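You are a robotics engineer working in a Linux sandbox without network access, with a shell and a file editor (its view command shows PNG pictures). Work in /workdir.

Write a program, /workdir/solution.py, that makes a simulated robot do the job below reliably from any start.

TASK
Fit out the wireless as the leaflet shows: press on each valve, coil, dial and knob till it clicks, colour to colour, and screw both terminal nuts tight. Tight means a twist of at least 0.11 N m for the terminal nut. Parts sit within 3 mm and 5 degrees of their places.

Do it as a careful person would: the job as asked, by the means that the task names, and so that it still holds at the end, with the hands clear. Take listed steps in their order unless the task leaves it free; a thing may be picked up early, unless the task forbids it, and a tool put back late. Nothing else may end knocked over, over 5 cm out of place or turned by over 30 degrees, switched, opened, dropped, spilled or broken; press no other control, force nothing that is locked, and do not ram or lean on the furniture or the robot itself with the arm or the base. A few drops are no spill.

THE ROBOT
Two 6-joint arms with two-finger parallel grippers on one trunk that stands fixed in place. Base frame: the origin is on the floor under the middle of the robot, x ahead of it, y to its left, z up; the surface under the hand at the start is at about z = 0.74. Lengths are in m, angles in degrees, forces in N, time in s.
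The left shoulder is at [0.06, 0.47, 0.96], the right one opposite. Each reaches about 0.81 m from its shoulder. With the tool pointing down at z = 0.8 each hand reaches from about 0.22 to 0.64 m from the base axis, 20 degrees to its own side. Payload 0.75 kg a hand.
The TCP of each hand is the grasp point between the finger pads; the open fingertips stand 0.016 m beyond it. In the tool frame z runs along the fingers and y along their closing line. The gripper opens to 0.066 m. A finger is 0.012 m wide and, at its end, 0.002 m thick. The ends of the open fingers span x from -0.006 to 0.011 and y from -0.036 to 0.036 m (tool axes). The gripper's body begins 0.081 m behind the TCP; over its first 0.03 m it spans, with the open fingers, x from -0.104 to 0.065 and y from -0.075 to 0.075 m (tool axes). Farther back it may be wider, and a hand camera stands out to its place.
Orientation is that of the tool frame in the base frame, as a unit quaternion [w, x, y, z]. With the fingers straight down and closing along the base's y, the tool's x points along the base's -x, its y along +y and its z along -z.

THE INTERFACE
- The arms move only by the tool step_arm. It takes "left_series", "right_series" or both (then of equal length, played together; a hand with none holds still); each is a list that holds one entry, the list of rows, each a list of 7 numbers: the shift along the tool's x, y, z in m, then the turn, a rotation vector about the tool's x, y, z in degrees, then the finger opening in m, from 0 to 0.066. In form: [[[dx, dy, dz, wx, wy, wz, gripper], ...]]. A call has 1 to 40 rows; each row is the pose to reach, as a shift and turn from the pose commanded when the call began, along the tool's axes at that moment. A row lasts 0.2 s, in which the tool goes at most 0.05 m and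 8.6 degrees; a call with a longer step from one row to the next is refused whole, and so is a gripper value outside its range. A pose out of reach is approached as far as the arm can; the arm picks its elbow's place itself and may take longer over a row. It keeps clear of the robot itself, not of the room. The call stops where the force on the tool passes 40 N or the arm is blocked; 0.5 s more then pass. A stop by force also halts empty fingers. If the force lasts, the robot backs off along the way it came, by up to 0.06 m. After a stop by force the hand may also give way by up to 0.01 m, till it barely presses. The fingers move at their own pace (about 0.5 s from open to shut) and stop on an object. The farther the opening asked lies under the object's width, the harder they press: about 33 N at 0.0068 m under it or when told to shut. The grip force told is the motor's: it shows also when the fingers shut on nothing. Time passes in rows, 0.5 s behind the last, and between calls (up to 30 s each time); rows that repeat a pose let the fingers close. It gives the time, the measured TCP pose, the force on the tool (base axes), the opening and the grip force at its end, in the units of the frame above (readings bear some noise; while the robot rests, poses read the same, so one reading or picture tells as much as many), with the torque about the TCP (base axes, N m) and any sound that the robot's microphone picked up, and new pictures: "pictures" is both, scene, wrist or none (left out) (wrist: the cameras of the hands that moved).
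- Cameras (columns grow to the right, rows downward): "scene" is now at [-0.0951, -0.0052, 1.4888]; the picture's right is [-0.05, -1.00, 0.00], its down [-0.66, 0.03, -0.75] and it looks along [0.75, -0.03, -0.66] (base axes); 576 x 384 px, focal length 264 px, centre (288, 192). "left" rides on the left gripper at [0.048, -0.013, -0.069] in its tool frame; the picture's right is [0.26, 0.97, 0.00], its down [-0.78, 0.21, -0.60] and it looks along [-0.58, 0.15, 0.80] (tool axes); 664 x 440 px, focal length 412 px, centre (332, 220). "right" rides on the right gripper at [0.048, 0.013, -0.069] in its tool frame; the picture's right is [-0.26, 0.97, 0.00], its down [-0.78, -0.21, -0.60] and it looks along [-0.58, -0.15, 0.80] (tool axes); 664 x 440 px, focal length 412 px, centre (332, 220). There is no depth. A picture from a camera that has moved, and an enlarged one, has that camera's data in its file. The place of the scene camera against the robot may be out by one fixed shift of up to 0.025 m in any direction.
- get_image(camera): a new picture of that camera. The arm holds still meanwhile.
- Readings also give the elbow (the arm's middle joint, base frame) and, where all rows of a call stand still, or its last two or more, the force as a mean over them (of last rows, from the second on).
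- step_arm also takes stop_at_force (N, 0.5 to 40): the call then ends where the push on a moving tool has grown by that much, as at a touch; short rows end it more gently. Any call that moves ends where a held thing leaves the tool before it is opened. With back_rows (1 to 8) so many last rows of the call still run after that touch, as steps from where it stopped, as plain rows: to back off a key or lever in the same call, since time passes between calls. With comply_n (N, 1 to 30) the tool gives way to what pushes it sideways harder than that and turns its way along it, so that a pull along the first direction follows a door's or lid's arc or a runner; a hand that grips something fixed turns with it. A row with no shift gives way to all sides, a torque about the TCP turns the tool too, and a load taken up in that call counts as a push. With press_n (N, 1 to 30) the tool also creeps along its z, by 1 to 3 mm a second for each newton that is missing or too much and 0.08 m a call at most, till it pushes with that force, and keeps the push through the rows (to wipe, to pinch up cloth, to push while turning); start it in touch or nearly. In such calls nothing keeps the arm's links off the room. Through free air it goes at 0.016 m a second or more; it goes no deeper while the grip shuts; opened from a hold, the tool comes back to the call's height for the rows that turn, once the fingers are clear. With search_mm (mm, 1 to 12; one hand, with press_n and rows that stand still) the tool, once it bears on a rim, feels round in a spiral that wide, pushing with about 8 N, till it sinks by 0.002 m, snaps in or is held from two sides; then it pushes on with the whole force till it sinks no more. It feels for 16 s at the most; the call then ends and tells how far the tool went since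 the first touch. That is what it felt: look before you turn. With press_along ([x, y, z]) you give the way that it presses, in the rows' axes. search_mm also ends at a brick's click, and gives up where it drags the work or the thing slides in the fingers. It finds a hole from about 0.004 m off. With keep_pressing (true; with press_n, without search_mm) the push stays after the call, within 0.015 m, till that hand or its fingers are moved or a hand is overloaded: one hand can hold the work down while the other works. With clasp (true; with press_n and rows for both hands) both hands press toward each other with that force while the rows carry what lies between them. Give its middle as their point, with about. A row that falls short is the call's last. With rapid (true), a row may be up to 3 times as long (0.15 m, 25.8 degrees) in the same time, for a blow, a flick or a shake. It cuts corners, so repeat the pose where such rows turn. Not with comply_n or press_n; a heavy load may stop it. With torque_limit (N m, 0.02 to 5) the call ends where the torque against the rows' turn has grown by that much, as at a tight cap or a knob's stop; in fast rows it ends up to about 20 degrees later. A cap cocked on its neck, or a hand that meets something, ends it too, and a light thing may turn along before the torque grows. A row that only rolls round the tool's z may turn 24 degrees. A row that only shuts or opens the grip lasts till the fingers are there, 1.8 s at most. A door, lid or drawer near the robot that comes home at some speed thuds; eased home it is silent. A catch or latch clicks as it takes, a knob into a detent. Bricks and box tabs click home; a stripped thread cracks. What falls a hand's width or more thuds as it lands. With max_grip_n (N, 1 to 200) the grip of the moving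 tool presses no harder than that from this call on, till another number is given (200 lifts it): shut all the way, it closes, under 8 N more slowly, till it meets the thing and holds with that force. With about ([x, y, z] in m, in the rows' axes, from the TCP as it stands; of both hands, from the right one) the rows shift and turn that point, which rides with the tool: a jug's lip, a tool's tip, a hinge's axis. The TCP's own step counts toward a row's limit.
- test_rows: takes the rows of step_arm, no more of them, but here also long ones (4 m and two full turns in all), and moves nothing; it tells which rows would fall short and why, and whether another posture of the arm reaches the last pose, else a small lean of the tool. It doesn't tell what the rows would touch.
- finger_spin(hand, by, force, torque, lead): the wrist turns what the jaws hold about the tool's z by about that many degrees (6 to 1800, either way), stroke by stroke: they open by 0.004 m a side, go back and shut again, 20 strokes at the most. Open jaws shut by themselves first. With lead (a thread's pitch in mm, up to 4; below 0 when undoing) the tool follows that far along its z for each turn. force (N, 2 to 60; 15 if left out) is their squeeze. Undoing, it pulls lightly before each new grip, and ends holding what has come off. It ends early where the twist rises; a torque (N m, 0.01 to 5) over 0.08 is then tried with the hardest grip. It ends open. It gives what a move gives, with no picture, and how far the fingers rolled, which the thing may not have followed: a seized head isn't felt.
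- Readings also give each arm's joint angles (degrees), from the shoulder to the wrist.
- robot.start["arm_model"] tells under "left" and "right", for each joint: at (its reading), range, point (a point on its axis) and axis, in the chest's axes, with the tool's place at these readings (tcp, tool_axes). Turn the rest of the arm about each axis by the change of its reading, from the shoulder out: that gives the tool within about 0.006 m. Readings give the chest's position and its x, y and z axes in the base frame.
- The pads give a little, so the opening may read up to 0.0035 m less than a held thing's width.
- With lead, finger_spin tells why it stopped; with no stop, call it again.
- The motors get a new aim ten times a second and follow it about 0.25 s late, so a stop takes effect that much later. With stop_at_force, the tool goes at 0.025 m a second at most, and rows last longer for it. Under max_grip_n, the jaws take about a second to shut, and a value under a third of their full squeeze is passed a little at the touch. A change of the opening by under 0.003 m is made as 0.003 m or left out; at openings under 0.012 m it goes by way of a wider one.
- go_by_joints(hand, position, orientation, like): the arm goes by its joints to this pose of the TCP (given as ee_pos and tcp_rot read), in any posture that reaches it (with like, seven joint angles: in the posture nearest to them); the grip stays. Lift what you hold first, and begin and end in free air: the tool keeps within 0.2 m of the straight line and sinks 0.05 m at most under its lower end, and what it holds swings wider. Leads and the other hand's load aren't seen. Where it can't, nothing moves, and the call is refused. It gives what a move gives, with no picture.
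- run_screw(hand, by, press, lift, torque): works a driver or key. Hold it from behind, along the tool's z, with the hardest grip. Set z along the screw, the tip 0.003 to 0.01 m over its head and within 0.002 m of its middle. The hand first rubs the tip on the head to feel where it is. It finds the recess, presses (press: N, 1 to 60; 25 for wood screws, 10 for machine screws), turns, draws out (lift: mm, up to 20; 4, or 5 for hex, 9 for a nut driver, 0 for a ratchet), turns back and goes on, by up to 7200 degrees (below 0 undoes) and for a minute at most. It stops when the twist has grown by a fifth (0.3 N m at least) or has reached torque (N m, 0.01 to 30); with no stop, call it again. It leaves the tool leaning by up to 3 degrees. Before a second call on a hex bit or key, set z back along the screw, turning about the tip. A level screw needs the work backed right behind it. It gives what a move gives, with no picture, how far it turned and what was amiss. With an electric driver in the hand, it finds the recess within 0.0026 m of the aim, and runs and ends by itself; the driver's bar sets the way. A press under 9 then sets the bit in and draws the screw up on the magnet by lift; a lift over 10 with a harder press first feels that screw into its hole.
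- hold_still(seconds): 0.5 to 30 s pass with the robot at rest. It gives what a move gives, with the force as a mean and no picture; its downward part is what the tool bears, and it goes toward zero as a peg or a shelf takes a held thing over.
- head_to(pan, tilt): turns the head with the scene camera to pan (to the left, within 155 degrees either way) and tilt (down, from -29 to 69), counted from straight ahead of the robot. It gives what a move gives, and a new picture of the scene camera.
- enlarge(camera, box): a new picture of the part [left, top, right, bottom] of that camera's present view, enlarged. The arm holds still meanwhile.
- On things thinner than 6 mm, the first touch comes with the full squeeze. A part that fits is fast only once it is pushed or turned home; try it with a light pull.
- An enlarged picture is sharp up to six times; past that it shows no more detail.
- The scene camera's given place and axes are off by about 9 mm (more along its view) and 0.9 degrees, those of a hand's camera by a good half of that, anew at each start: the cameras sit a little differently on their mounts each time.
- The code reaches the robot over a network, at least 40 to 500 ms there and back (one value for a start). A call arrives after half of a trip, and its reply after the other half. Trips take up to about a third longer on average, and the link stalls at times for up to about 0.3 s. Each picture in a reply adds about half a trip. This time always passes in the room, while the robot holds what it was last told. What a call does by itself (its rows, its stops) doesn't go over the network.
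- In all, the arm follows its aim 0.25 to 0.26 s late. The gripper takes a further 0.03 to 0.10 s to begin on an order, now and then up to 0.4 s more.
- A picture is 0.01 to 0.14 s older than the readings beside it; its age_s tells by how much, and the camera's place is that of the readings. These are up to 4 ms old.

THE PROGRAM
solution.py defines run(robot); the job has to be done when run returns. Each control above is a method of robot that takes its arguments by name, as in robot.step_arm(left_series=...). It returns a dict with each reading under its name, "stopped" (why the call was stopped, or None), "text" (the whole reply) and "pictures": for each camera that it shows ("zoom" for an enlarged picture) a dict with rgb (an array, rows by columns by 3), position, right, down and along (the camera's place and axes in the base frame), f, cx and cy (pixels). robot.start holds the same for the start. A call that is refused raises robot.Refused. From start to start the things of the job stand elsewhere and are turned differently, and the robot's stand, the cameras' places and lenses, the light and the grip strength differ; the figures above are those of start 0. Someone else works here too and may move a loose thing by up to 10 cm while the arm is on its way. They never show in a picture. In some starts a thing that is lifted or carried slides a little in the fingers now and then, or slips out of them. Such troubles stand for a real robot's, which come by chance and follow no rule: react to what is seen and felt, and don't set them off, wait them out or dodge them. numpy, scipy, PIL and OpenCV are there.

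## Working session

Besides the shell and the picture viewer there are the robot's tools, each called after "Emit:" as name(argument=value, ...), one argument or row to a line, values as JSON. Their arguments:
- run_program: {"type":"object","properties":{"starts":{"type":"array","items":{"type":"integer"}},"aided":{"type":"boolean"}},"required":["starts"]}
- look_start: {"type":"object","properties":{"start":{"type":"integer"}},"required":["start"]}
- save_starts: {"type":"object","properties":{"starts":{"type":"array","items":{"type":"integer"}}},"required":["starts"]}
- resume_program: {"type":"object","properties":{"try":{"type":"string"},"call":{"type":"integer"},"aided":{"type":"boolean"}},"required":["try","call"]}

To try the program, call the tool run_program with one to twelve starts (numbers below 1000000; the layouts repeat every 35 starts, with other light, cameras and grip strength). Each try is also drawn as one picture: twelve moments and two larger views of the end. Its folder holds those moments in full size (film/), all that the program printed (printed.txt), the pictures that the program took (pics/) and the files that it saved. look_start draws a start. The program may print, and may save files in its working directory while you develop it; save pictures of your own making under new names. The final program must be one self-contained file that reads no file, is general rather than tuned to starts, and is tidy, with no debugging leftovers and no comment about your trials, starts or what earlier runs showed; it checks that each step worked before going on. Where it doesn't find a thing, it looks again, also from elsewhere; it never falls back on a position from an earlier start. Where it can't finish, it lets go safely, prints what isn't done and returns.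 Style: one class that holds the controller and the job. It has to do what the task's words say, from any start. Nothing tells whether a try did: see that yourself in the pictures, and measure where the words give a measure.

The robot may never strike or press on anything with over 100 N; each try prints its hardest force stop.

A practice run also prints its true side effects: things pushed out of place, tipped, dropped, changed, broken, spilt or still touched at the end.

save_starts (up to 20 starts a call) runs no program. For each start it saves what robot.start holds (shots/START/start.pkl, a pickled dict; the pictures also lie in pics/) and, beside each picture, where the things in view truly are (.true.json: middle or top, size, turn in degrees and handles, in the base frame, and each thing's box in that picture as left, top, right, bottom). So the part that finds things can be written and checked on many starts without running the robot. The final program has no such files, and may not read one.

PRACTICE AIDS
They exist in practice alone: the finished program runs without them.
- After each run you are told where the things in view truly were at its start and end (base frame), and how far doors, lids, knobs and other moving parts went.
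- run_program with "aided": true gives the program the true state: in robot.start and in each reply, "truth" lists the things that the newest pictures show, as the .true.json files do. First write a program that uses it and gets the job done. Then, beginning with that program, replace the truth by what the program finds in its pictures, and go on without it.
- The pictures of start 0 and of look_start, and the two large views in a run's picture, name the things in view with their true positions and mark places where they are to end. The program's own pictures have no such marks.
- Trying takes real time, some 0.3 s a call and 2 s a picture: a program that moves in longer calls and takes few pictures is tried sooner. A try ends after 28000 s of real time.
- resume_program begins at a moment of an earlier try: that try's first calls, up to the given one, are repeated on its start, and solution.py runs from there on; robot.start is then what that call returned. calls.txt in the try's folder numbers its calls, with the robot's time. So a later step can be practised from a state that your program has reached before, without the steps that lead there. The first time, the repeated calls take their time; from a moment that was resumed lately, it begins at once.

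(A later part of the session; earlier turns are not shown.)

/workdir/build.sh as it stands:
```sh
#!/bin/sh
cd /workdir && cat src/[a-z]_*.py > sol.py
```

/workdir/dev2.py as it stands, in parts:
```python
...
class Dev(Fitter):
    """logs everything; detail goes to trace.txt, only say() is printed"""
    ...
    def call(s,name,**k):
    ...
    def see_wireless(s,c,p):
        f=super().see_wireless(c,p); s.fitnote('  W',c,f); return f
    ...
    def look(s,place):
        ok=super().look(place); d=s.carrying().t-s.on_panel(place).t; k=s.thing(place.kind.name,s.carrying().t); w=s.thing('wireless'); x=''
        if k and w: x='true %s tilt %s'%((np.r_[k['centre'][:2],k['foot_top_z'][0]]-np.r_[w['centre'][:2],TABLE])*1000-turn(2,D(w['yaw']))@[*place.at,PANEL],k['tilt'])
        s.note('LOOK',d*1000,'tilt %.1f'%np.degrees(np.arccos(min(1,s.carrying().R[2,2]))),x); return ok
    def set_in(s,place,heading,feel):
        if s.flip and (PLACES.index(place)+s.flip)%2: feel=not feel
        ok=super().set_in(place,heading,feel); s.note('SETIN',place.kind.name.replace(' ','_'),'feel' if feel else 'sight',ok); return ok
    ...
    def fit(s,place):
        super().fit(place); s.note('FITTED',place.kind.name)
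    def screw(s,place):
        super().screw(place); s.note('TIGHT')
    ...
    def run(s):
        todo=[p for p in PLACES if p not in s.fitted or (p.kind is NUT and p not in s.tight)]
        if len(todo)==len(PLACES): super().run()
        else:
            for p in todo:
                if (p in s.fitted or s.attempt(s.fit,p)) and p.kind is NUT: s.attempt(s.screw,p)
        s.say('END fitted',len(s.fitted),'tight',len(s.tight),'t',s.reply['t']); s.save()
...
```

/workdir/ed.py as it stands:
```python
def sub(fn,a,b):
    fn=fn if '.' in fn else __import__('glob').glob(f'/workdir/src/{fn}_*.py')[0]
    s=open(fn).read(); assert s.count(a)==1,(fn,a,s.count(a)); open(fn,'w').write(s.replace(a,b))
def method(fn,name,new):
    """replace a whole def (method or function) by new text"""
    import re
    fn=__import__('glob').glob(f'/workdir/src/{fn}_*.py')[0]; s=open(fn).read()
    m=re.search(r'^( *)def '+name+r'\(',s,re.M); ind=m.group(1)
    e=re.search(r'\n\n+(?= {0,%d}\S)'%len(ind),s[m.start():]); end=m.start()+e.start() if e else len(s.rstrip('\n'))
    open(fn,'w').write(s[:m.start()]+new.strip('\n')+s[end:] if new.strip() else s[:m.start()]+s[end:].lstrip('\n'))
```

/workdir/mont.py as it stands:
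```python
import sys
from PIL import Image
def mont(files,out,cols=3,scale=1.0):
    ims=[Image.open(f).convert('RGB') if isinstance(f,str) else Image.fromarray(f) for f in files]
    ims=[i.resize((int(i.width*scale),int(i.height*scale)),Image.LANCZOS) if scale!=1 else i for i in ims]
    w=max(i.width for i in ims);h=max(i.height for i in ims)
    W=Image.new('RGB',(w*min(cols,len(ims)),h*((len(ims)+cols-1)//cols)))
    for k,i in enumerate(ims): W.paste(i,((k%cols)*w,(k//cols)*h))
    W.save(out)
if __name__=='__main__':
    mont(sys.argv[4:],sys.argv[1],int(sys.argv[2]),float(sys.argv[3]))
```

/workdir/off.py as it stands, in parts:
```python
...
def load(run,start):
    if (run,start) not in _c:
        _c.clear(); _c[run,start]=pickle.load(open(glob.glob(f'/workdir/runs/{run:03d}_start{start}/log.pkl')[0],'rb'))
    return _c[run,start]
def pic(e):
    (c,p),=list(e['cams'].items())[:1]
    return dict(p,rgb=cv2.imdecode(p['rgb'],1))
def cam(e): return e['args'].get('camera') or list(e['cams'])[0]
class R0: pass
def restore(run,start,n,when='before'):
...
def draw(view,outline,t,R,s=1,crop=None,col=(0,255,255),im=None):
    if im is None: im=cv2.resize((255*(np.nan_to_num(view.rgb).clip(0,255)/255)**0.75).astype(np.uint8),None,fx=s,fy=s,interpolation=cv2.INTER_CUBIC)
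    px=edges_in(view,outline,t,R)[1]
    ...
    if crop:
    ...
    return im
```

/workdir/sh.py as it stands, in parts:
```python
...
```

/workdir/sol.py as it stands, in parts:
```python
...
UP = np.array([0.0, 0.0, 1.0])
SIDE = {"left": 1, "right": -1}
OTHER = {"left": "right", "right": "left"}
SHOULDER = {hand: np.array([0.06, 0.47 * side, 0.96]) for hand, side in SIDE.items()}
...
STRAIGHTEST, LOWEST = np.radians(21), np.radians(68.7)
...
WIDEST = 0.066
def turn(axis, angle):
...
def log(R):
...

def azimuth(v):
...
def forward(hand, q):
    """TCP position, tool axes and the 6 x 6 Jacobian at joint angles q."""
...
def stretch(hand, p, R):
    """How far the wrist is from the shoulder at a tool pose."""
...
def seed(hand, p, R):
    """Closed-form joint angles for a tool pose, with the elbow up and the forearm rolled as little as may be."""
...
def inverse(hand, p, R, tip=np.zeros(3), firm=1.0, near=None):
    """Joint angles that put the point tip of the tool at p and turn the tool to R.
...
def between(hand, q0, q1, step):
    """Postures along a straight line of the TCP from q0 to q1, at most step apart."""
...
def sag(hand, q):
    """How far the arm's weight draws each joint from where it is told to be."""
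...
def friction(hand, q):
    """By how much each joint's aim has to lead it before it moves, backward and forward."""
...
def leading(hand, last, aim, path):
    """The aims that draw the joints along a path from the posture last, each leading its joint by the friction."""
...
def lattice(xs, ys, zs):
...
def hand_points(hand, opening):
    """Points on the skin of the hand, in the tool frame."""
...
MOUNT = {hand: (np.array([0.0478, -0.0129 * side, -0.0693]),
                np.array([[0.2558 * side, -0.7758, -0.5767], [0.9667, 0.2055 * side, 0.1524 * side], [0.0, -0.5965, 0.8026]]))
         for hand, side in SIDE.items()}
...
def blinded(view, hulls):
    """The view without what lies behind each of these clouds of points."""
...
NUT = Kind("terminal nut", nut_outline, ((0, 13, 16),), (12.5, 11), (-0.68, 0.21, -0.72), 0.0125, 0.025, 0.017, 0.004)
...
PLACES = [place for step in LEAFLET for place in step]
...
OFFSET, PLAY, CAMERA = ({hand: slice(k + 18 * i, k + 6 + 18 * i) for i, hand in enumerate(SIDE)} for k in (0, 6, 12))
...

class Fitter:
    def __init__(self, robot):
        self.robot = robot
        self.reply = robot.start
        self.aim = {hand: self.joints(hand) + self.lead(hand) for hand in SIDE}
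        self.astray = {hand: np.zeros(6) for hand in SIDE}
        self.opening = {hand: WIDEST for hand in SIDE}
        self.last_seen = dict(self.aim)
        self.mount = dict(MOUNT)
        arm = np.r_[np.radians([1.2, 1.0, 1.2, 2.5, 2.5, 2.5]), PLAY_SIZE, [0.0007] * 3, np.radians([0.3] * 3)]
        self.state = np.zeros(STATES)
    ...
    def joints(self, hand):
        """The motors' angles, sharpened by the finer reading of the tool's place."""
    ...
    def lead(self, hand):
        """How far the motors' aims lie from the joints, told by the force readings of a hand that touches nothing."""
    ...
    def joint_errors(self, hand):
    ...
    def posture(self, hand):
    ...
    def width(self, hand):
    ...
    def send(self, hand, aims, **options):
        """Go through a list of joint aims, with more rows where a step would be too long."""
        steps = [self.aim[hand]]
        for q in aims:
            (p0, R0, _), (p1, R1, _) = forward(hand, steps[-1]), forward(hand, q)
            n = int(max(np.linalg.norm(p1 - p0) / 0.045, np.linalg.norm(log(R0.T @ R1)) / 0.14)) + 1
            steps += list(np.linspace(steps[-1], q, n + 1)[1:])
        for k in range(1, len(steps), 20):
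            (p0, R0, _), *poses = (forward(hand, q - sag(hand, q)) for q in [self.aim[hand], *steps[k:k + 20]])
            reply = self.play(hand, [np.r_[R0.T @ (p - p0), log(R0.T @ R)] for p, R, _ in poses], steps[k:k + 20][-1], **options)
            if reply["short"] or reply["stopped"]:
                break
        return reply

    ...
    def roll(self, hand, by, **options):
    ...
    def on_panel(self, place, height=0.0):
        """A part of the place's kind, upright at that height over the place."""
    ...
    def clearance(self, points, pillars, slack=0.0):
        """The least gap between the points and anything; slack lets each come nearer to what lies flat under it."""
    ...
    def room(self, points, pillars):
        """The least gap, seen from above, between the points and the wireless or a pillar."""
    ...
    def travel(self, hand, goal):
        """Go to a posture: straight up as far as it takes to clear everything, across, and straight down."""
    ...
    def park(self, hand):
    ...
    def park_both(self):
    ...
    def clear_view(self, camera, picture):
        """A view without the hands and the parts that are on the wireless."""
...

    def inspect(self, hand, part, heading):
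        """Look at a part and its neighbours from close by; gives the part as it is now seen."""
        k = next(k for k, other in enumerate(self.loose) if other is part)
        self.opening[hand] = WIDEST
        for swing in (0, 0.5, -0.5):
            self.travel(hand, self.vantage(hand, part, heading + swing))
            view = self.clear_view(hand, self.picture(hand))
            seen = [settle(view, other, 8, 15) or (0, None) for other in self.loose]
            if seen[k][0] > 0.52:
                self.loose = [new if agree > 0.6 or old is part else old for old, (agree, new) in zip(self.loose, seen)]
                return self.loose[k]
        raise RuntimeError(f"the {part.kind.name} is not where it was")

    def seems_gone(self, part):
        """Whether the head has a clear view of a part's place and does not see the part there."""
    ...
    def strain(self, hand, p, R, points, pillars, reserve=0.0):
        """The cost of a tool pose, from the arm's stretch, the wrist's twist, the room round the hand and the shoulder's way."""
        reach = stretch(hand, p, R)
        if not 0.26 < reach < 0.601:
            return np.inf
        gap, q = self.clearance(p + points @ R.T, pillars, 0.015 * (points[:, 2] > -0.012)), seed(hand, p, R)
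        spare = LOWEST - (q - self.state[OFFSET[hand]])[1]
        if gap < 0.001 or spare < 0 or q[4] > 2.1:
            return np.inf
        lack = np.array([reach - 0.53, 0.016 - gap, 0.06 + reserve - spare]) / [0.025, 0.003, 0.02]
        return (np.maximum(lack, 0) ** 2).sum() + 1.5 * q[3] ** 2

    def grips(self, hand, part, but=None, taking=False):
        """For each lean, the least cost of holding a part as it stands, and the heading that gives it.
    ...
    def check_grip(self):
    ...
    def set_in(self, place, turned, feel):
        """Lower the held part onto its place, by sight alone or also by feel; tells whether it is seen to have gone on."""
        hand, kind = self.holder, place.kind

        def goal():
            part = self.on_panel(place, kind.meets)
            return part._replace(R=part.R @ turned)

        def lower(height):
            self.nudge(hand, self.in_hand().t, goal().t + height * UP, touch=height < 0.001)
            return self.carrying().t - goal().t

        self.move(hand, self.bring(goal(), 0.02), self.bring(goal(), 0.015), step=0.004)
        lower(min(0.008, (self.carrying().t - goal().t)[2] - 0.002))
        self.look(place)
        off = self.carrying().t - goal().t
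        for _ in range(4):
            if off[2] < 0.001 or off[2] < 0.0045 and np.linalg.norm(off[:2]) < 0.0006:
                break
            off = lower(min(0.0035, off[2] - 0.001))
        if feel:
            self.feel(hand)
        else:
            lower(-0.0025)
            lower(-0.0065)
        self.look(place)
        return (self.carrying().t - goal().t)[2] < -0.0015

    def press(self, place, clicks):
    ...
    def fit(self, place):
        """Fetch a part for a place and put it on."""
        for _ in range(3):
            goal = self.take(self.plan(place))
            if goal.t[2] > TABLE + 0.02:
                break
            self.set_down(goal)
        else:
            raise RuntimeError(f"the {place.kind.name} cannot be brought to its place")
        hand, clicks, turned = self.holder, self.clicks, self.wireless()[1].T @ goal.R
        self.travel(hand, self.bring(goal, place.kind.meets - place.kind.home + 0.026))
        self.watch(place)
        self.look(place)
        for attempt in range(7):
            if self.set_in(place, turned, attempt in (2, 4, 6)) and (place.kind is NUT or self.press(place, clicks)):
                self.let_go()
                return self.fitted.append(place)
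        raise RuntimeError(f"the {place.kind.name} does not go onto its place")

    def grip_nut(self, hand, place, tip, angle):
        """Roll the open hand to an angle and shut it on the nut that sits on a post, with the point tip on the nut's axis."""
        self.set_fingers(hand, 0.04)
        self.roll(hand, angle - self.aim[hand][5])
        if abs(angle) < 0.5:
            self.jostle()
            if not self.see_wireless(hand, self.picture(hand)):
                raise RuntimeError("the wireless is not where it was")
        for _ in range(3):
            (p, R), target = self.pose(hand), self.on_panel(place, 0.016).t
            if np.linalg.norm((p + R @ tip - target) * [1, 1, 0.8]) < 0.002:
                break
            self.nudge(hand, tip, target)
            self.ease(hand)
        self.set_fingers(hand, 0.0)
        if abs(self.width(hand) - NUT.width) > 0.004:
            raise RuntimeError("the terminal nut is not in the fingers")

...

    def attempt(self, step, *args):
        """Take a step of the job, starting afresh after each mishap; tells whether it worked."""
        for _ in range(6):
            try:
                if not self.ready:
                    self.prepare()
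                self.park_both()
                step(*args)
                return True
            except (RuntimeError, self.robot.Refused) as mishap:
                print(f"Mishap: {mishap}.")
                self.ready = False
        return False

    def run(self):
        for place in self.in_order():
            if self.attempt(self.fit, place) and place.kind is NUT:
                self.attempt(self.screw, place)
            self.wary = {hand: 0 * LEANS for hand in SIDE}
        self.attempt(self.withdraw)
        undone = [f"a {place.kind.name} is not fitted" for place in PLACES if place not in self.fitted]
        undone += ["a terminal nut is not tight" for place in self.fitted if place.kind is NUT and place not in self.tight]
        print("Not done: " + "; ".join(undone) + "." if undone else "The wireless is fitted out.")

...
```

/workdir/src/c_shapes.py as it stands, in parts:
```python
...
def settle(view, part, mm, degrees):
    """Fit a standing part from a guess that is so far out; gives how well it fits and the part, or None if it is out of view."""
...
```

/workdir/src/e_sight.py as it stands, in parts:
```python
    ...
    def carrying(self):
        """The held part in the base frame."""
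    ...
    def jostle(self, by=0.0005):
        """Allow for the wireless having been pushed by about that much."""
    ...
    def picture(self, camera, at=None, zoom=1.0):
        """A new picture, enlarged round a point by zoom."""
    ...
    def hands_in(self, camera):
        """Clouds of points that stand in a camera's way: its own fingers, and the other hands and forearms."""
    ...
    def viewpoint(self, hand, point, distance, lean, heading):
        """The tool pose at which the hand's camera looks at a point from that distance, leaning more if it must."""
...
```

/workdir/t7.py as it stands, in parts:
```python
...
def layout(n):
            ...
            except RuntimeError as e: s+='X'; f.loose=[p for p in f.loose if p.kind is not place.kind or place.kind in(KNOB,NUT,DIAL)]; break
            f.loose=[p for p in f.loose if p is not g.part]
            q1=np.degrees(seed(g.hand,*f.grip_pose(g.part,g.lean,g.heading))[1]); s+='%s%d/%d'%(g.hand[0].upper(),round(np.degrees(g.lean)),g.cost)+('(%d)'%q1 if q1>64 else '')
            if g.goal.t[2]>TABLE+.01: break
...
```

```bash
cd /workdir; python - <<'EOF'
from ed import *
sub('d',"np.linalg.norm(p1 - p0) / 0.045, np.linalg.norm(log(R0.T @ R1)) / 0.14)) + 1","np.linalg.norm(p1 - p0) / 0.042, np.linalg.norm(log(R0.T @ R1)) / 0.12)) + 1")
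method('d','move','''
    def hop(self, hand, aim):
        """Go a short way by the joints, which also works with a straight wrist."""
        (p, R, _), side = forward(hand, aim - sag(hand, aim)), -SIDE[hand]
        like = np.insert(np.degrees(aim) * [side, 1, 1, side, 1, side], 2, 0)
        self.call("go_by_joints", hand=hand, position=p.tolist(), like=like.tolist(),
                  orientation=np.roll(Rotation.from_matrix(R).as_quat(), 1).tolist())
        self.aim[hand] = inverse(hand, *forward(hand, aim)[:2], near=self.joints(hand))

    def move(self, hand, *goals, step=0.03):
        """Go through postures in straight lines; where the arm falls short with a straight wrist, hop past that place."""
        errors = self.joint_errors(hand)
        path = np.array([q - errors for a, b in zip((self.posture(hand), *goals), goals) for q in between(hand, a, b, step)])
        for _ in range(4):
            reply = self.send(hand, leading(hand, self.joints(hand), self.aim[hand], path))
            if reply["stopped"] or not reply["short"]:
                break
            path = path[min(np.linalg.norm((path - self.joints(hand))[:, :3], axis=1).argmin() + 2, len(path) - 1):]
            if abs(self.joints(hand)[4]) < 0.12:
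                self.hop(hand, path[0])
        if reply["stopped"] or reply["short"]:
            self.check_grip()
            raise RuntimeError(f"the {hand} hand does not get where it is to go")
        astray = self.joints(hand) + np.clip(self.lead(hand), *1.3 * friction(hand, path[-1])) - self.aim[hand]
        self.aim[hand], self.astray[hand] = self.aim[hand] + 0.25 * astray, 0.75 * astray
''')
sub('g','''        spare = LOWEST - (q - self.state[OFFSET[hand]])[1]
        if gap < 0.001 or spare < 0 or q[4] > 2.1:
            return np.inf
        lack = np.array([reach - 0.53, 0.016 - gap, 0.06 + reserve - spare]) / [0.025, 0.003, 0.02]
''','''        _, shoulder, _, _, wrist, _ = q - self.state[OFFSET[hand]]
        if gap < 0.001 or shoulder > LOWEST or wrist > 2.1:
            return np.inf
        lack = np.array([reach - 0.53, 0.016 - gap, shoulder + 0.06 + reserve - LOWEST, 0.1 - abs(wrist)]) / [0.025, 0.003, 0.02, 0.06]
''')
sub('g','from the arm\'s stretch, the wrist\'s twist, the room','from the arm\'s stretch, the wrist\'s posture, the room')
method('f','vantage','''
    def vantages(self, hand, part, heading):
        """Roomy tool poses in which a hand's camera has a part in plain sight, looking about along a heading."""
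        top, points, options = part.kind.pillars[0][2] / 1000, hand_points(hand, WIDEST), []
        target, pillars, others = part.t + top / 3 * UP, self.pillars(), self.pillars(part)
        for back, lean, swing in lattice([0, 0.04, 0.08, 0.14], [-0.4, -0.1, 0.2, 0.4, 0.6], np.arange(-3, 4) * 0.3):
            p, R = self.viewpoint(hand, target, 0.17 + top + back, lean, heading + swing)
            hidden = self.clearance(np.linspace(target, p + R @ MOUNT[hand][0], 16)[2:], others) < 0.008
            cost = (back / 0.04) ** 2 + (1 + R[2, 2]) * 30 + 2 * (lean < 0) + (swing / 0.3) ** 2 + 10 * hidden
            options.append((cost + self.strain(hand, p - 0.015 * UP, R, points, pillars), swing, (p, R)))
        return best_apart(options, np.inf)
''')
method('f','inspect','''
    def inspect(self, hand, part, heading):
        """Look at a part and its neighbours from close by; gives the part as it is now seen."""
        k = next(k for k, other in enumerate(self.loose) if other is part)
        self.opening[hand] = WIDEST
        for pose in self.vantages(hand, part, heading)[:3]:
            self.travel(hand, inverse(hand, *pose))
            view = self.clear_view(hand, self.picture(hand))
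            seen = [settle(view, other, 8, 15) or (0, None) for other in self.loose]
            if seen[k][0] > 0.52:
                self.loose = [new if agree > 0.6 or old is part else old for old, (agree, new) in zip(self.loose, seen)]
                return self.loose[k]
        raise RuntimeError(f"the {part.kind.name} is not where it was")
''')
sub('d','''

class Fitter:''','''

def best_apart(options, margin):
    """Of options (cost, bearing, pose), the cheapest poses whose bearings lie apart, and within a margin of the least cost."""
    chosen = []
    for cost, bearing, pose in sorted(options, key=lambda option: option[0]):
        if cost < np.inf and all(abs(bearing - other) > 0.5 and cost < least + margin for least, other, _ in chosen):
            chosen.append((cost, bearing, pose))
    return [pose for _, _, pose in chosen]


class Fitter:''')
method('h','watch','''
    def watch(self, place, choice):
        """Bring the free hand to one of the poses in which its camera sees a place from beside the hand that works there."""
        hand, target, pillars = OTHER[self.holder], self.on_panel(place, 0.012).t, self.pillars(place)
        p, R = self.pose(self.holder)
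        busy, sunk = p + hand_points(self.holder, self.width(self.holder)) @ R.T, self.carrying().t - target
        busy, own, options = np.vstack([busy - sunk + k * UP for k in (0, 0.025)]), hand_points(hand, WIDEST), []
        for distance, lean, swing in lattice([0.2, 0.25, 0.3], [0.25, 0.5], np.radians(np.arange(-75, 76, 15))):
            at, axes = self.viewpoint(hand, target, distance, lean, azimuth(target - SHOULDER[hand]) + swing)
            points, sight = at + own @ axes.T, np.linspace(target, at + axes @ MOUNT[hand][0], 16)[2:]
            gaps = np.array([cdist(points, busy).min() - 0.03, self.clearance(points, pillars) - 0.02,
                             cdist(sight, busy).min() - 0.005, self.clearance(sight, pillars)])
            cost = (np.maximum(0, 0.02 - gaps) ** 2).sum() / 0.005**2 + 3 * np.cos(azimuth(axes[:, 1]) - azimuth(R[:, 1])) ** 2
            if gaps[:2].min() > 0 and stretch(hand, at, axes) < 0.59:
                options.append((cost + 20 * distance + swing**2 + seed(hand, at, axes)[3] ** 2, swing, (at, axes)))
        poses = best_apart(options, 12)
        if not poses:
            raise RuntimeError("there is no room for the other hand to watch")
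        self.opening[hand] = WIDEST
        self.park(hand)
        self.travel(hand, inverse(hand, *poses[choice % len(poses)]))
''')
sub('h','''        return (self.carrying().t - goal().t)[2] < -0.0015
''','''        off = self.carrying().t - goal().t
        return off[2] < -0.0015 and np.linalg.norm(off[:2]) < 0.003
''')
sub('h','''        self.watch(place)
        self.look(place)
        for attempt in range(7):
            if self.set_in(place, turned, attempt in (2, 4, 6)) and''','''        self.watch(place, 0)
        self.look(place)
        for attempt in range(6):
            if attempt % 2:
                self.watch(place, attempt // 2 + 1)
            if self.set_in(place, turned, attempt in (2, 4)) and''')
EOF
./build.sh
cat > w5.py <<'EOF'
from off import *
for run,starts in ((29,(3,4,5,6,7,8)),(30,(1,10,12,13,14,16,21,25,29))):
  for s in starts:
    L=load(run,s); o=[]
    for e in L[:-1]:
        if e['cams'] and e['by'][-2:]==['screw','picture']:
            n=e['n']; f=restore(run,s,n+1); c=cam(e); v=blinded(f.view(c,pic(e)),f.hands_in(c)); place=f.fitted[-1]
            r=settle(v,f.on_panel(place,.009),3,0); o.append('%d: %s'%(n,r and '%.2f %s'%(r[0],(r[1].t-f.on_panel(place).t)*1000)))
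    print(s,*o)
EOF
python w5.py; grep "grip_nut.set_fingers" runs/030_start29/trace.txt | tail -2
```

```text
3 60: 0.13 [ 3.8  4.3 13.3] 177: 0.10 [-4.7 -3.2  7.7]
4 62: 0.13 [-5.2 -1.1  5.2] 194: 0.14 [-6.2 -1.   9.4]
5 59: 0.10 [-2.4 -3.   7.9] 184: 0.15 [-5.8 -1.3  5.5]
6 65: 0.14 [-6.6 -4.8 11.5] 179: 0.11 [-5.6 -1.   5.7]
7 60: 0.13 [ 4.   9.5 12.2] 170: 0.12 [-5.7 -0.7  8.6]
8 70: 0.11 [-0.8  0.   9.6] 171: 0.17 [-1.9 -5.6  7.9]
1 74: 0.14 [ 6.2 -1.9 14.8] 202: 0.08 [-0.8 -1.3  7.1]
10 62: 0.16 [ 4.9  0.4 13.2] 192: 0.12 [-5.  -2.2  5.3]
12 120: 0.13 [-3.2 -7.6  6.4] 270: 0.13 [-2.7 -5.6  8.4]
13 67: 0.15 [-4.3 -7.5  7.1]
14 85: 0.16 [ 5.6 -1.5 14.8] 210: 0.18 [-4.8 -2.7  4.7]
16 68: 0.16 [-1.7 -6.3  2.8] 195: 0.19 [-5.5  0.2  5.9]
21 88: 0.19 [-6.  -1.6  7.3] 200: 0.16 [-5.3 -3.4  8. ]
25 71: 0.15 [-1.9 -6.3  2.7] 200: 0.22 [-3.9 -3.8  5.7]
29 69: 0.19 [-4.1 -4.2  5.3] 210: 0.16 [ 0.  -5.6  6.1] 231: 0.24 [-1.2 -8.5  8.4] 250: 0.26 [ 0.3 -6.9  7.4] 269: 0.21 [-0.9 -5.4  9.6] 290: 0.28 [ 2.4 -6.9  7.9] 309: 0.22 [ 0.  -4.2  9.1]
311 r attempt.screw.grip_nut.set_fingers 3 F [-4.3 -3.6  2. ] Tz 0.01 w 0.0403  
317 r attempt.screw.grip_nut.set_fingers 3 F [-3.6 -2.6 -1. ] Tz 0.02 w 0.0053  
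```

```bash
cd /workdir; python sh.py 30 29 69 210; cp v/a.png v/b.png; python - <<'EOF'
import cv2
from off import *
ims=[]
for s,n in ((29,69),(29,210),(1,74),(1,202)):
    f=restore(30,s,n+1); e=load(30,s)[n-1]; v=f.view(cam(e),pic(e)); k=f.on_panel(f.fitted[-1],.011)
    ims.append(draw(v,nut_outline,k.t,k.R,2,crop=400))
cv2.imwrite('v/a.png',cv2.cvtColor(np.hstack(ims),cv2.COLOR_RGB2BGR))
EOF
```

```text
(no output)
```

View /workdir/v/a.png

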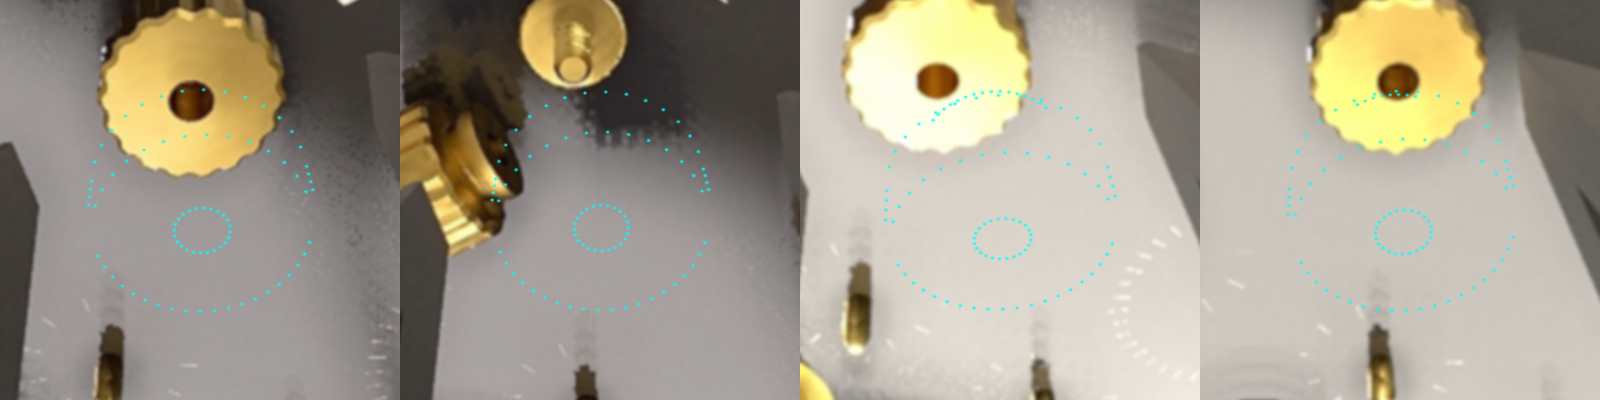

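```bash
cd /workdir; sed -i 's/f=restore(run,s,n+1);/f=restore(run,s,n); f.state=restore(run,s,n+1).state;/' w5.py; python w5.py
```

```text
3 60: 0.70 [0.4 0.8 8.9] 177: 0.72 [0.3 0.4 8.6]
4 62: 0.69 [0.4 0.5 8.9] 194: 0.66 [-0.   0.1  9.9]
5 59: 0.68 [0.5 0.5 8.4] 184: 0.67 [0.1 0.3 9.4]
6 65: 0.68 [0.3 0.2 9.6] 179: 0.69 [1.1 0.5 8.4]
7 60: 0.70 [0.1 0.3 9.4] 170: 0.66 [0.3 0.5 8.3]
8 70: 0.72 [ 0.1  0.3 10.8] 171: 0.67 [1.1 0.7 8.5]
1 74: 0.72 [ 0.2  0.4 12. ] 202: 0.72 [0.5 0.3 8.8]
10 62: 0.69 [-0.1  0.2 10.6] 192: 0.71 [0.8 0.6 9.2]
12 120: 0.74 [0.2 0.6 9.7] 270: 0.68 [0.6 0.4 8.3]
13 67: 0.73 [ 0.4  0.4 11.8]
14 85: 0.75 [-0.1  0.3  9.9] 210: 0.70 [0.5 0.5 8.7]
16 68: 0.68 [0.2 1.  8.7] 195: 0.70 [0.1 0.5 8.3]
21 88: 0.71 [0.4 0.3 9.3] 200: 0.69 [-0.5  0.3 10.9]
25 71: 0.73 [0.3 0.6 9.6] 200: 0.71 [0.5 0.4 9.1]
29 69: 0.73 [0.5 0.7 9.1] 210: 0.21 [-5.4  2.7  5.6] 231: 0.25 [-5.3  3.   4.4] 250: 0.27 [-5.   3.2  5. ] 269: 0.29 [0.3 3.6 7.9] 290: 0.25 [-5.4  2.2  2.8] 309: 0.28 [-2.9  4.7 11.5]
```

```bash
cd /workdir; python - <<'EOF'
from ed import *
sub('h','''        self.jostle()
        if not self.see_wireless(hand, self.picture(hand)):
            raise RuntimeError("the wireless is not where it was")
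        self.move(hand, inverse(hand, self.on_panel(place, 0.022).t, R, tip), step=0.004)
''','''        agree, seen = settle(self.sight_wireless(hand), self.on_panel(place, 0.009), 3, 0) or (0, None)
        if seen and agree < 0.4:
            self.fitted.remove(place)
            raise RuntimeError("the terminal nut is not on its post")
        self.move(hand, inverse(hand, self.on_panel(place, 0.022).t, R, tip), step=0.004)
''')
sub('h','''            self.jostle()
            if not self.see_wireless(hand, self.picture(hand)):
                raise RuntimeError("the wireless is not where it was")
''','''            self.sight_wireless(hand)
''')
sub('h','''    def grip_nut(''','''    def sight_wireless(self, hand):
        """Take a hand's bearings on the wireless; gives the view."""
        picture = self.picture(hand)
        self.jostle()
        if not self.see_wireless(hand, picture):
            raise RuntimeError("the wireless is not where it was")
        return blinded(self.view(hand, picture), self.hands_in(hand))

    def grip_nut(''')
sub('h','''    def attempt(self''','''    def finish(self, place):
        if place not in self.fitted:
            self.fit(place)
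        if place.kind is NUT:
            self.park_both()
            self.screw(place)

    def attempt(self''')
sub('h','''            if self.attempt(self.fit, place) and place.kind is NUT:
                self.attempt(self.screw, place)
''','''            self.attempt(self.finish, place)
''')
sub('h','for _ in range(6):\n            try:','for _ in range(8):\n            try:')
sub('h','''        undone = [f"a {place.kind.name} is not fitted" for place in PLACES if place not in self.fitted]
        undone += ["a terminal nut is not tight" for''','''        undone = [f"{place.kind.name} not fitted" for place in PLACES if place not in self.fitted]
        undone += ["terminal nut not tight" for''')
sub('/workdir/dev2.py',"if (p in s.fitted or s.attempt(s.fit,p)) and p.kind is NUT: s.attempt(s.screw,p)","s.attempt(s.finish,p)")
sub('/workdir/t7.py',"            f.loose=[p for p in f.loose if p is not g.part]\n","            nv=len(f.vantages(g.hand,g.part,g.heading)); s+='' if nv>2 else '[v%d]'%nv\n            f.loose=[p for p in f.loose if p is not g.part]\n")
EOF
./build.sh; (python t7.py $(seq 0 17) > o1.txt &  python t7.py $(seq 18 34) > o2.txt; wait); cat o1.txt o2.txt
```

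```text
0 tL51/4 tL12/12>R12/0 kL51/4 kR45/2 kR36/1 kR24/0 dL42/1 dL30/0 pL66/13 oL54/10 rR66/11 y[v2]R45/8 gR48/1 bR36/0 24s
1 tL51/4 tR48/1 kL51/6 kR42/1 kR30/0 kR18/0 dL42/1 dL33/1 pL66/18 oL57/8 rR63/7 y[v2]R45/4 gR45/1 bR30/0 23s
2 tL39/1 tL48/3 kL39/1 kR21/0 kR12/0 kR12/0 dL24/0 dL15/0 pL42/4 oL39/2 rR48/1 yR27/2 gR21/0 bR15/0 23s
3 tL51/2 tL12/12>R12/0 kL45/3 kR48/3 kR39/1 kR30/0 dL33/0 dL15/0 pL54/5 o[v2]L33/9 rR12/19>R66/7 y[v2]R57/9 gR51/2 bR45/1 25s
4 tL51/3 tL12/12>R12/0 kL42/1 kR36/1 kR33/0 kR18/0 dL30/0 dL12/0 pL45/11 oL36/3 rR69/3 yR51/2 gR45/1 bR39/1 24s
5 tL48/1 tL15/12>R9/0 kL30/0 kR33/1 kR27/0 kR21/1 dL21/0 dL3/0 oL27/5 p[v2]L30/11 rR57/2 y[v2]R36/6 gR45/1 bR36/1 25s
6 tL51/7 tL12/12>R15/0 kL42/1 kR42/1 kR36/1 kR33/0 dL33/0 dL15/0 pL54/7 oL45/5 rR72/4 yR48/8 gR51/3 bR51/3 22s
7 tL12/12>R24/0 tL12/12>R15/0 kL45/3 kR45/2 kR39/1 kR33/0 dL42/1 dL21/0 pL60/14 o[v2]L48/21 rR75/5 y[v2]R72/12(64) gR54/4 bR54/4 28s
8 tL48/1 tL12/12>R12/0 kL42/1 kR42/1 kR33/0 kR21/0 dL27/0 dL15/0 pL42/6 oL42/3 rR63/5 yR57/3 gR45/1 bR36/0 23s
9 tL45/1 tL48/3 kL48/1 kR36/1 kR21/0 kR9/0 dL30/1 dL24/0 pL54/5 o[v2]L48/9 rR60/2 yR42/2 gR30/0 bR33/0 23s
10 tL51/5 tR51/11(68) kL45/4 kR45/2 kR39/1 kR30/0 dL39/0 dL21/0 pL63/11 o[v2]L45/6 rR72/5 y[v2]R42/14 gR51/2 bR48/2 23s
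11 tL45/2 tL12/12>R12/0 kL51/2 kR36/1 kR21/1 kR9/0 dL36/0 dL24/0 oL45/6 pL60/14 rR60/2 yR48/1 gR33/0 bR54/1 23s
12 tL51/4 tR51/9(67) kL51/4 kR42/1 kR30/0 kR18/0 dL42/1 dL24/4 pL66/19 oL57/8 rR63/5 y[v2]R54/5 gR42/1 bR63/2 21s
13 tL51/5 tL12/12>R12/0 kL51/3 kR39/1 kR27/0 kR12/1 dL39/0 dL27/0 p[v2]L60/11 o[v2]L57/11 rR63/4 yR36/19 gR39/1 bR33/1 24s
14 tL12/12>R21/0 tL12/12>R12/0 kL45/5 kR51/12 kR36/0 kR27/1 dL42/1 dL24/0 pL63/21 o[v2]L48/11 rR72/4 yR45/14 gR51/3 bR48/2 30s
15 tL12/12>R24/0 tL12/12>R18/0 kL45/3 kR48/2 kR42/1 kR36/0 dL39/0 dL18/0 pL60/11 oL39/5 rR75/5 y[v2]R72/8 gR66/5 bR54/5 25s
16 tL48/2 tL12/12>R12/0 kL42/1 kR45/2 kR36/1 kR18/1 dL27/0 dL12/0 pL51/4 oL39/6 rR72/4 y[v2]R54/14(66) gR48/2 bR42/1 23s
17 tL51/2 tL6/12>R6/0 kL36/2 kR36/1 kR24/3 kR12/15 dL27/0 dL18/3 pL39/5 oL42/4 rR69/3 yR45/4 gR45/1 bR45/2 21s
18 tL51/4 tR39/1 kL42/2 kR48/3 kR39/1 kR15/10 dL33/0 dL18/0 pL54/8 o[v2]L39/5 rR72/6 yR45/9 gR51/3 bR48/2 23s
19 tL51/11 tR51/3(64) kL42/2 kR39/1 kR36/0 kR27/1 dL36/0 dL15/0 pL48/9 oL42/5 rR69/3 y[v2]R51/6 gR48/3 bR51/4 23s
20 tL51/2 tL12/12>R12/0 kL48/3 kR39/1 kR27/0 kR18/0 dL33/0 dL21/0 o[v2]L45/5 pL60/13 rR63/4 y[v2]R33/11 gR45/1 bR33/0 23s
21 tL12/12>R18/0 tL12/12>R12/0 kL42/3 kR39/1 kR33/0 kR27/0 dL42/1 dL18/0 o[v2]L42/4 p[v2]L57/19 rR69/3 y[v2]R36/11 gR48/2 bR42/2 27s
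22 tL51/7 tL12/12>R12/0 kL45/2 kR33/1 kR21/0 kR15/0 dL39/0 dL18/0 pL54/7 oL42/5 rR57/2 yR45/6(65) gR36/1 bR63/3 26s
23 tL51/3 tL9/12>R9/0 kR39/1 kR30/0 kR21/0 kR15/0 dL30/0 dL12/0 pL45/5 o[v2]L33/3 rR57/3 yR30/5 gR36/1 bR30/0 24s
24 tL48/3 tL12/12>R12/0 kL51/3 kR45/2 kR30/1 kR21/0 dL39/0 dL27/0 pL54/7 oL57/7 rR66/6 y[v2]R57/5 gR45/1 bR48/1 22s
25 tL51/2 tL12/12>R12/0 kL51/3 kR45/2 kR33/1 kR21/0 dL42/1 dL27/0 oL54/7 p[v2]L54/17 rR66/6 yR27/15>R66/2 gR48/1 bR36/0 26s
26 tL45/2 tL12/12>R12/0 kL51/3 kR36/1 kR24/0 kR15/0 dL36/0 dL24/0 pL51/15 oL57/6 rR60/3 yR51/1 gR36/0 bR48/1 24s
27 tL51/5 tL12/12>R12/0 kL42/2 kR36/1 kR24/0 kR18/0 dL33/0 dL15/0 pL51/8 oL42/4 rR66/2 yR36/9 gR36/1 bR36/1 23s
28 tL48/1 tR51/3(64) kL42/1 kR45/2 kR33/1 kR27/0 dL30/0 dL18/0 pL48/6 o[v2]L39/11(65) rR66/6 yR27/15>R57/2 gR48/1 bR51/2 24s
29 tL42/1 tL48/4 kL42/1 kR36/1 kR24/0 kR12/0 dL27/0 dL15/0 oL45/4 p[v2]L54/13 rR60/3 yR36/6 gR36/0 bR54/2 23s
30 tL45/1 tR48/1 kL42/2 kR36/0 kR21/0 kR0/15 dL30/0 dL18/0 pL66/11 o[v2]L45/5 rR60/3 yR42/3 gR36/0 bR48/1 21s
31 tL48/5 tL12/12>R12/0 kL51/3 kR39/1 kR24/0 kR18/0 dL39/0 dL24/0 pL60/9 oL48/5 rR60/3 yR39/4 gR39/1 bR33/0 21s
32 tL51/3 tL12/12>R12/0 kL42/1 kR39/1 kR33/0 kR18/1 dL33/0 dL12/0 pL42/7 oL39/5 rR69/3 yR36/11 gR45/2 bR42/1 21s
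33 tL12/12>R21/0 tL12/12>R18/0 kL45/4 kR51/14 kR39/1 kR36/0 dL42/1 dL21/0 pL60/31 oL45/8 rR63/4 yR72/7 gR54/5 bR51/4 29s
34 tL48/2 tL12/12>R12/0 kL48/2 kR39/1 kR24/0 kR15/0 dL33/0 dL21/0 pL54/7 o[v2]L42/5 rR60/3 yR42/6 gR39/0 bR30/0 21s
```

```bash
cd /workdir; cat > w6.py <<'EOF'
from t7 import *
f=layout(0); f.loose=[]
for kind in (NUT,VALVES[RED]):
  print(kind.name,'rows x, cols y=0..0.5: vantages/pick cost')
  for x in np.arange(.24,.85,.06):
    o=[]
    for y in np.arange(0,.56,.07):
        p=Part(kind,np.array([x,y,TABLE]),turn(2,-np.pi/2)); f.loose=[p]
        if f.room(p.t[None],np.array([[9,9,0,0,0.]]))<.02: o.append('   --  '); continue
        c,h=f.grips('left',p,p,True); k=c.argmin()
        o.append('%d/%-5s'%(len(f.vantages('left',p,h[k])),'inf' if c[k]==np.inf else '%d'%c[k]))
    print('%.2f'%x,' '.join(o))
EOF
python w6.py
```

```text
terminal nut rows x, cols y=0..0.5: vantages/pick cost
0.24 3/3     3/3     3/4     3/7     3/10    4/inf   3/inf   3/inf  
0.30 3/0     3/0     3/0     3/0     3/0     3/0     3/3     3/3    
0.36 3/0     3/0     3/0     4/0     3/0     3/0     3/0     3/0    
0.42 3/0     3/0     3/0     3/0     3/0     3/0     4/0     4/0    
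0.48 2/1     3/0     3/0     3/0     3/0     3/0     3/0     3/0    
0.54    --      --      --   3/0     3/0     3/0     3/0     3/0    
0.60    --      --      --   3/0     3/0     3/0     3/0     3/0    
0.66    --      --      --   3/0     3/0     3/0     3/0     3/0    
0.72    --      --      --   3/3     3/0     3/0     3/0     3/0    
0.78 0/inf   1/inf   1/inf   1/inf   1/inf   3/8     3/3     3/2    
0.84 0/inf   0/inf   1/inf   1/inf   1/inf   1/inf   1/inf   1/inf  
red valve rows x, cols y=0..0.5: vantages/pick cost
0.24 3/2     3/5     3/2     3/5     3/3     3/26    4/inf   4/inf  
0.30 3/0     3/0     3/0     3/0     3/0     4/0     3/3     3/3    
0.36 3/0     3/0     3/0     3/0     3/0     3/0     3/0     3/0    
0.42 3/0     3/0     3/0     3/0     3/0     4/0     3/0     3/0    
0.48 2/1     3/0     3/0     3/0     3/0     3/0     3/0     3/0    
0.54    --      --      --   3/0     3/0     3/0     3/0     3/0    
0.60    --      --      --   3/0     3/0     3/0     3/0     3/0    
0.66    --      --      --   3/0     3/0     3/0     3/0     3/0    
0.72    --      --      --   3/1     3/0     3/0     3/0     3/0    
0.78 1/inf   1/inf   1/inf   1/inf   3/2     3/1     3/1     3/1    
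0.84 0/inf   1/inf   1/inf   1/inf   1/inf   1/inf   1/inf   1/inf  
```

```bash
cd /workdir; cat > solution.py <<'EOF'
import sys; sys.path.insert(0,'/workdir')
from dev2 import *
def run(robot): Dev(robot).run()
EOF
df -h /workdir | tail -1; du -sh runs
```

```text
/dev/vda        252G  5.0G   77G   7% /
3.1G	runs
```

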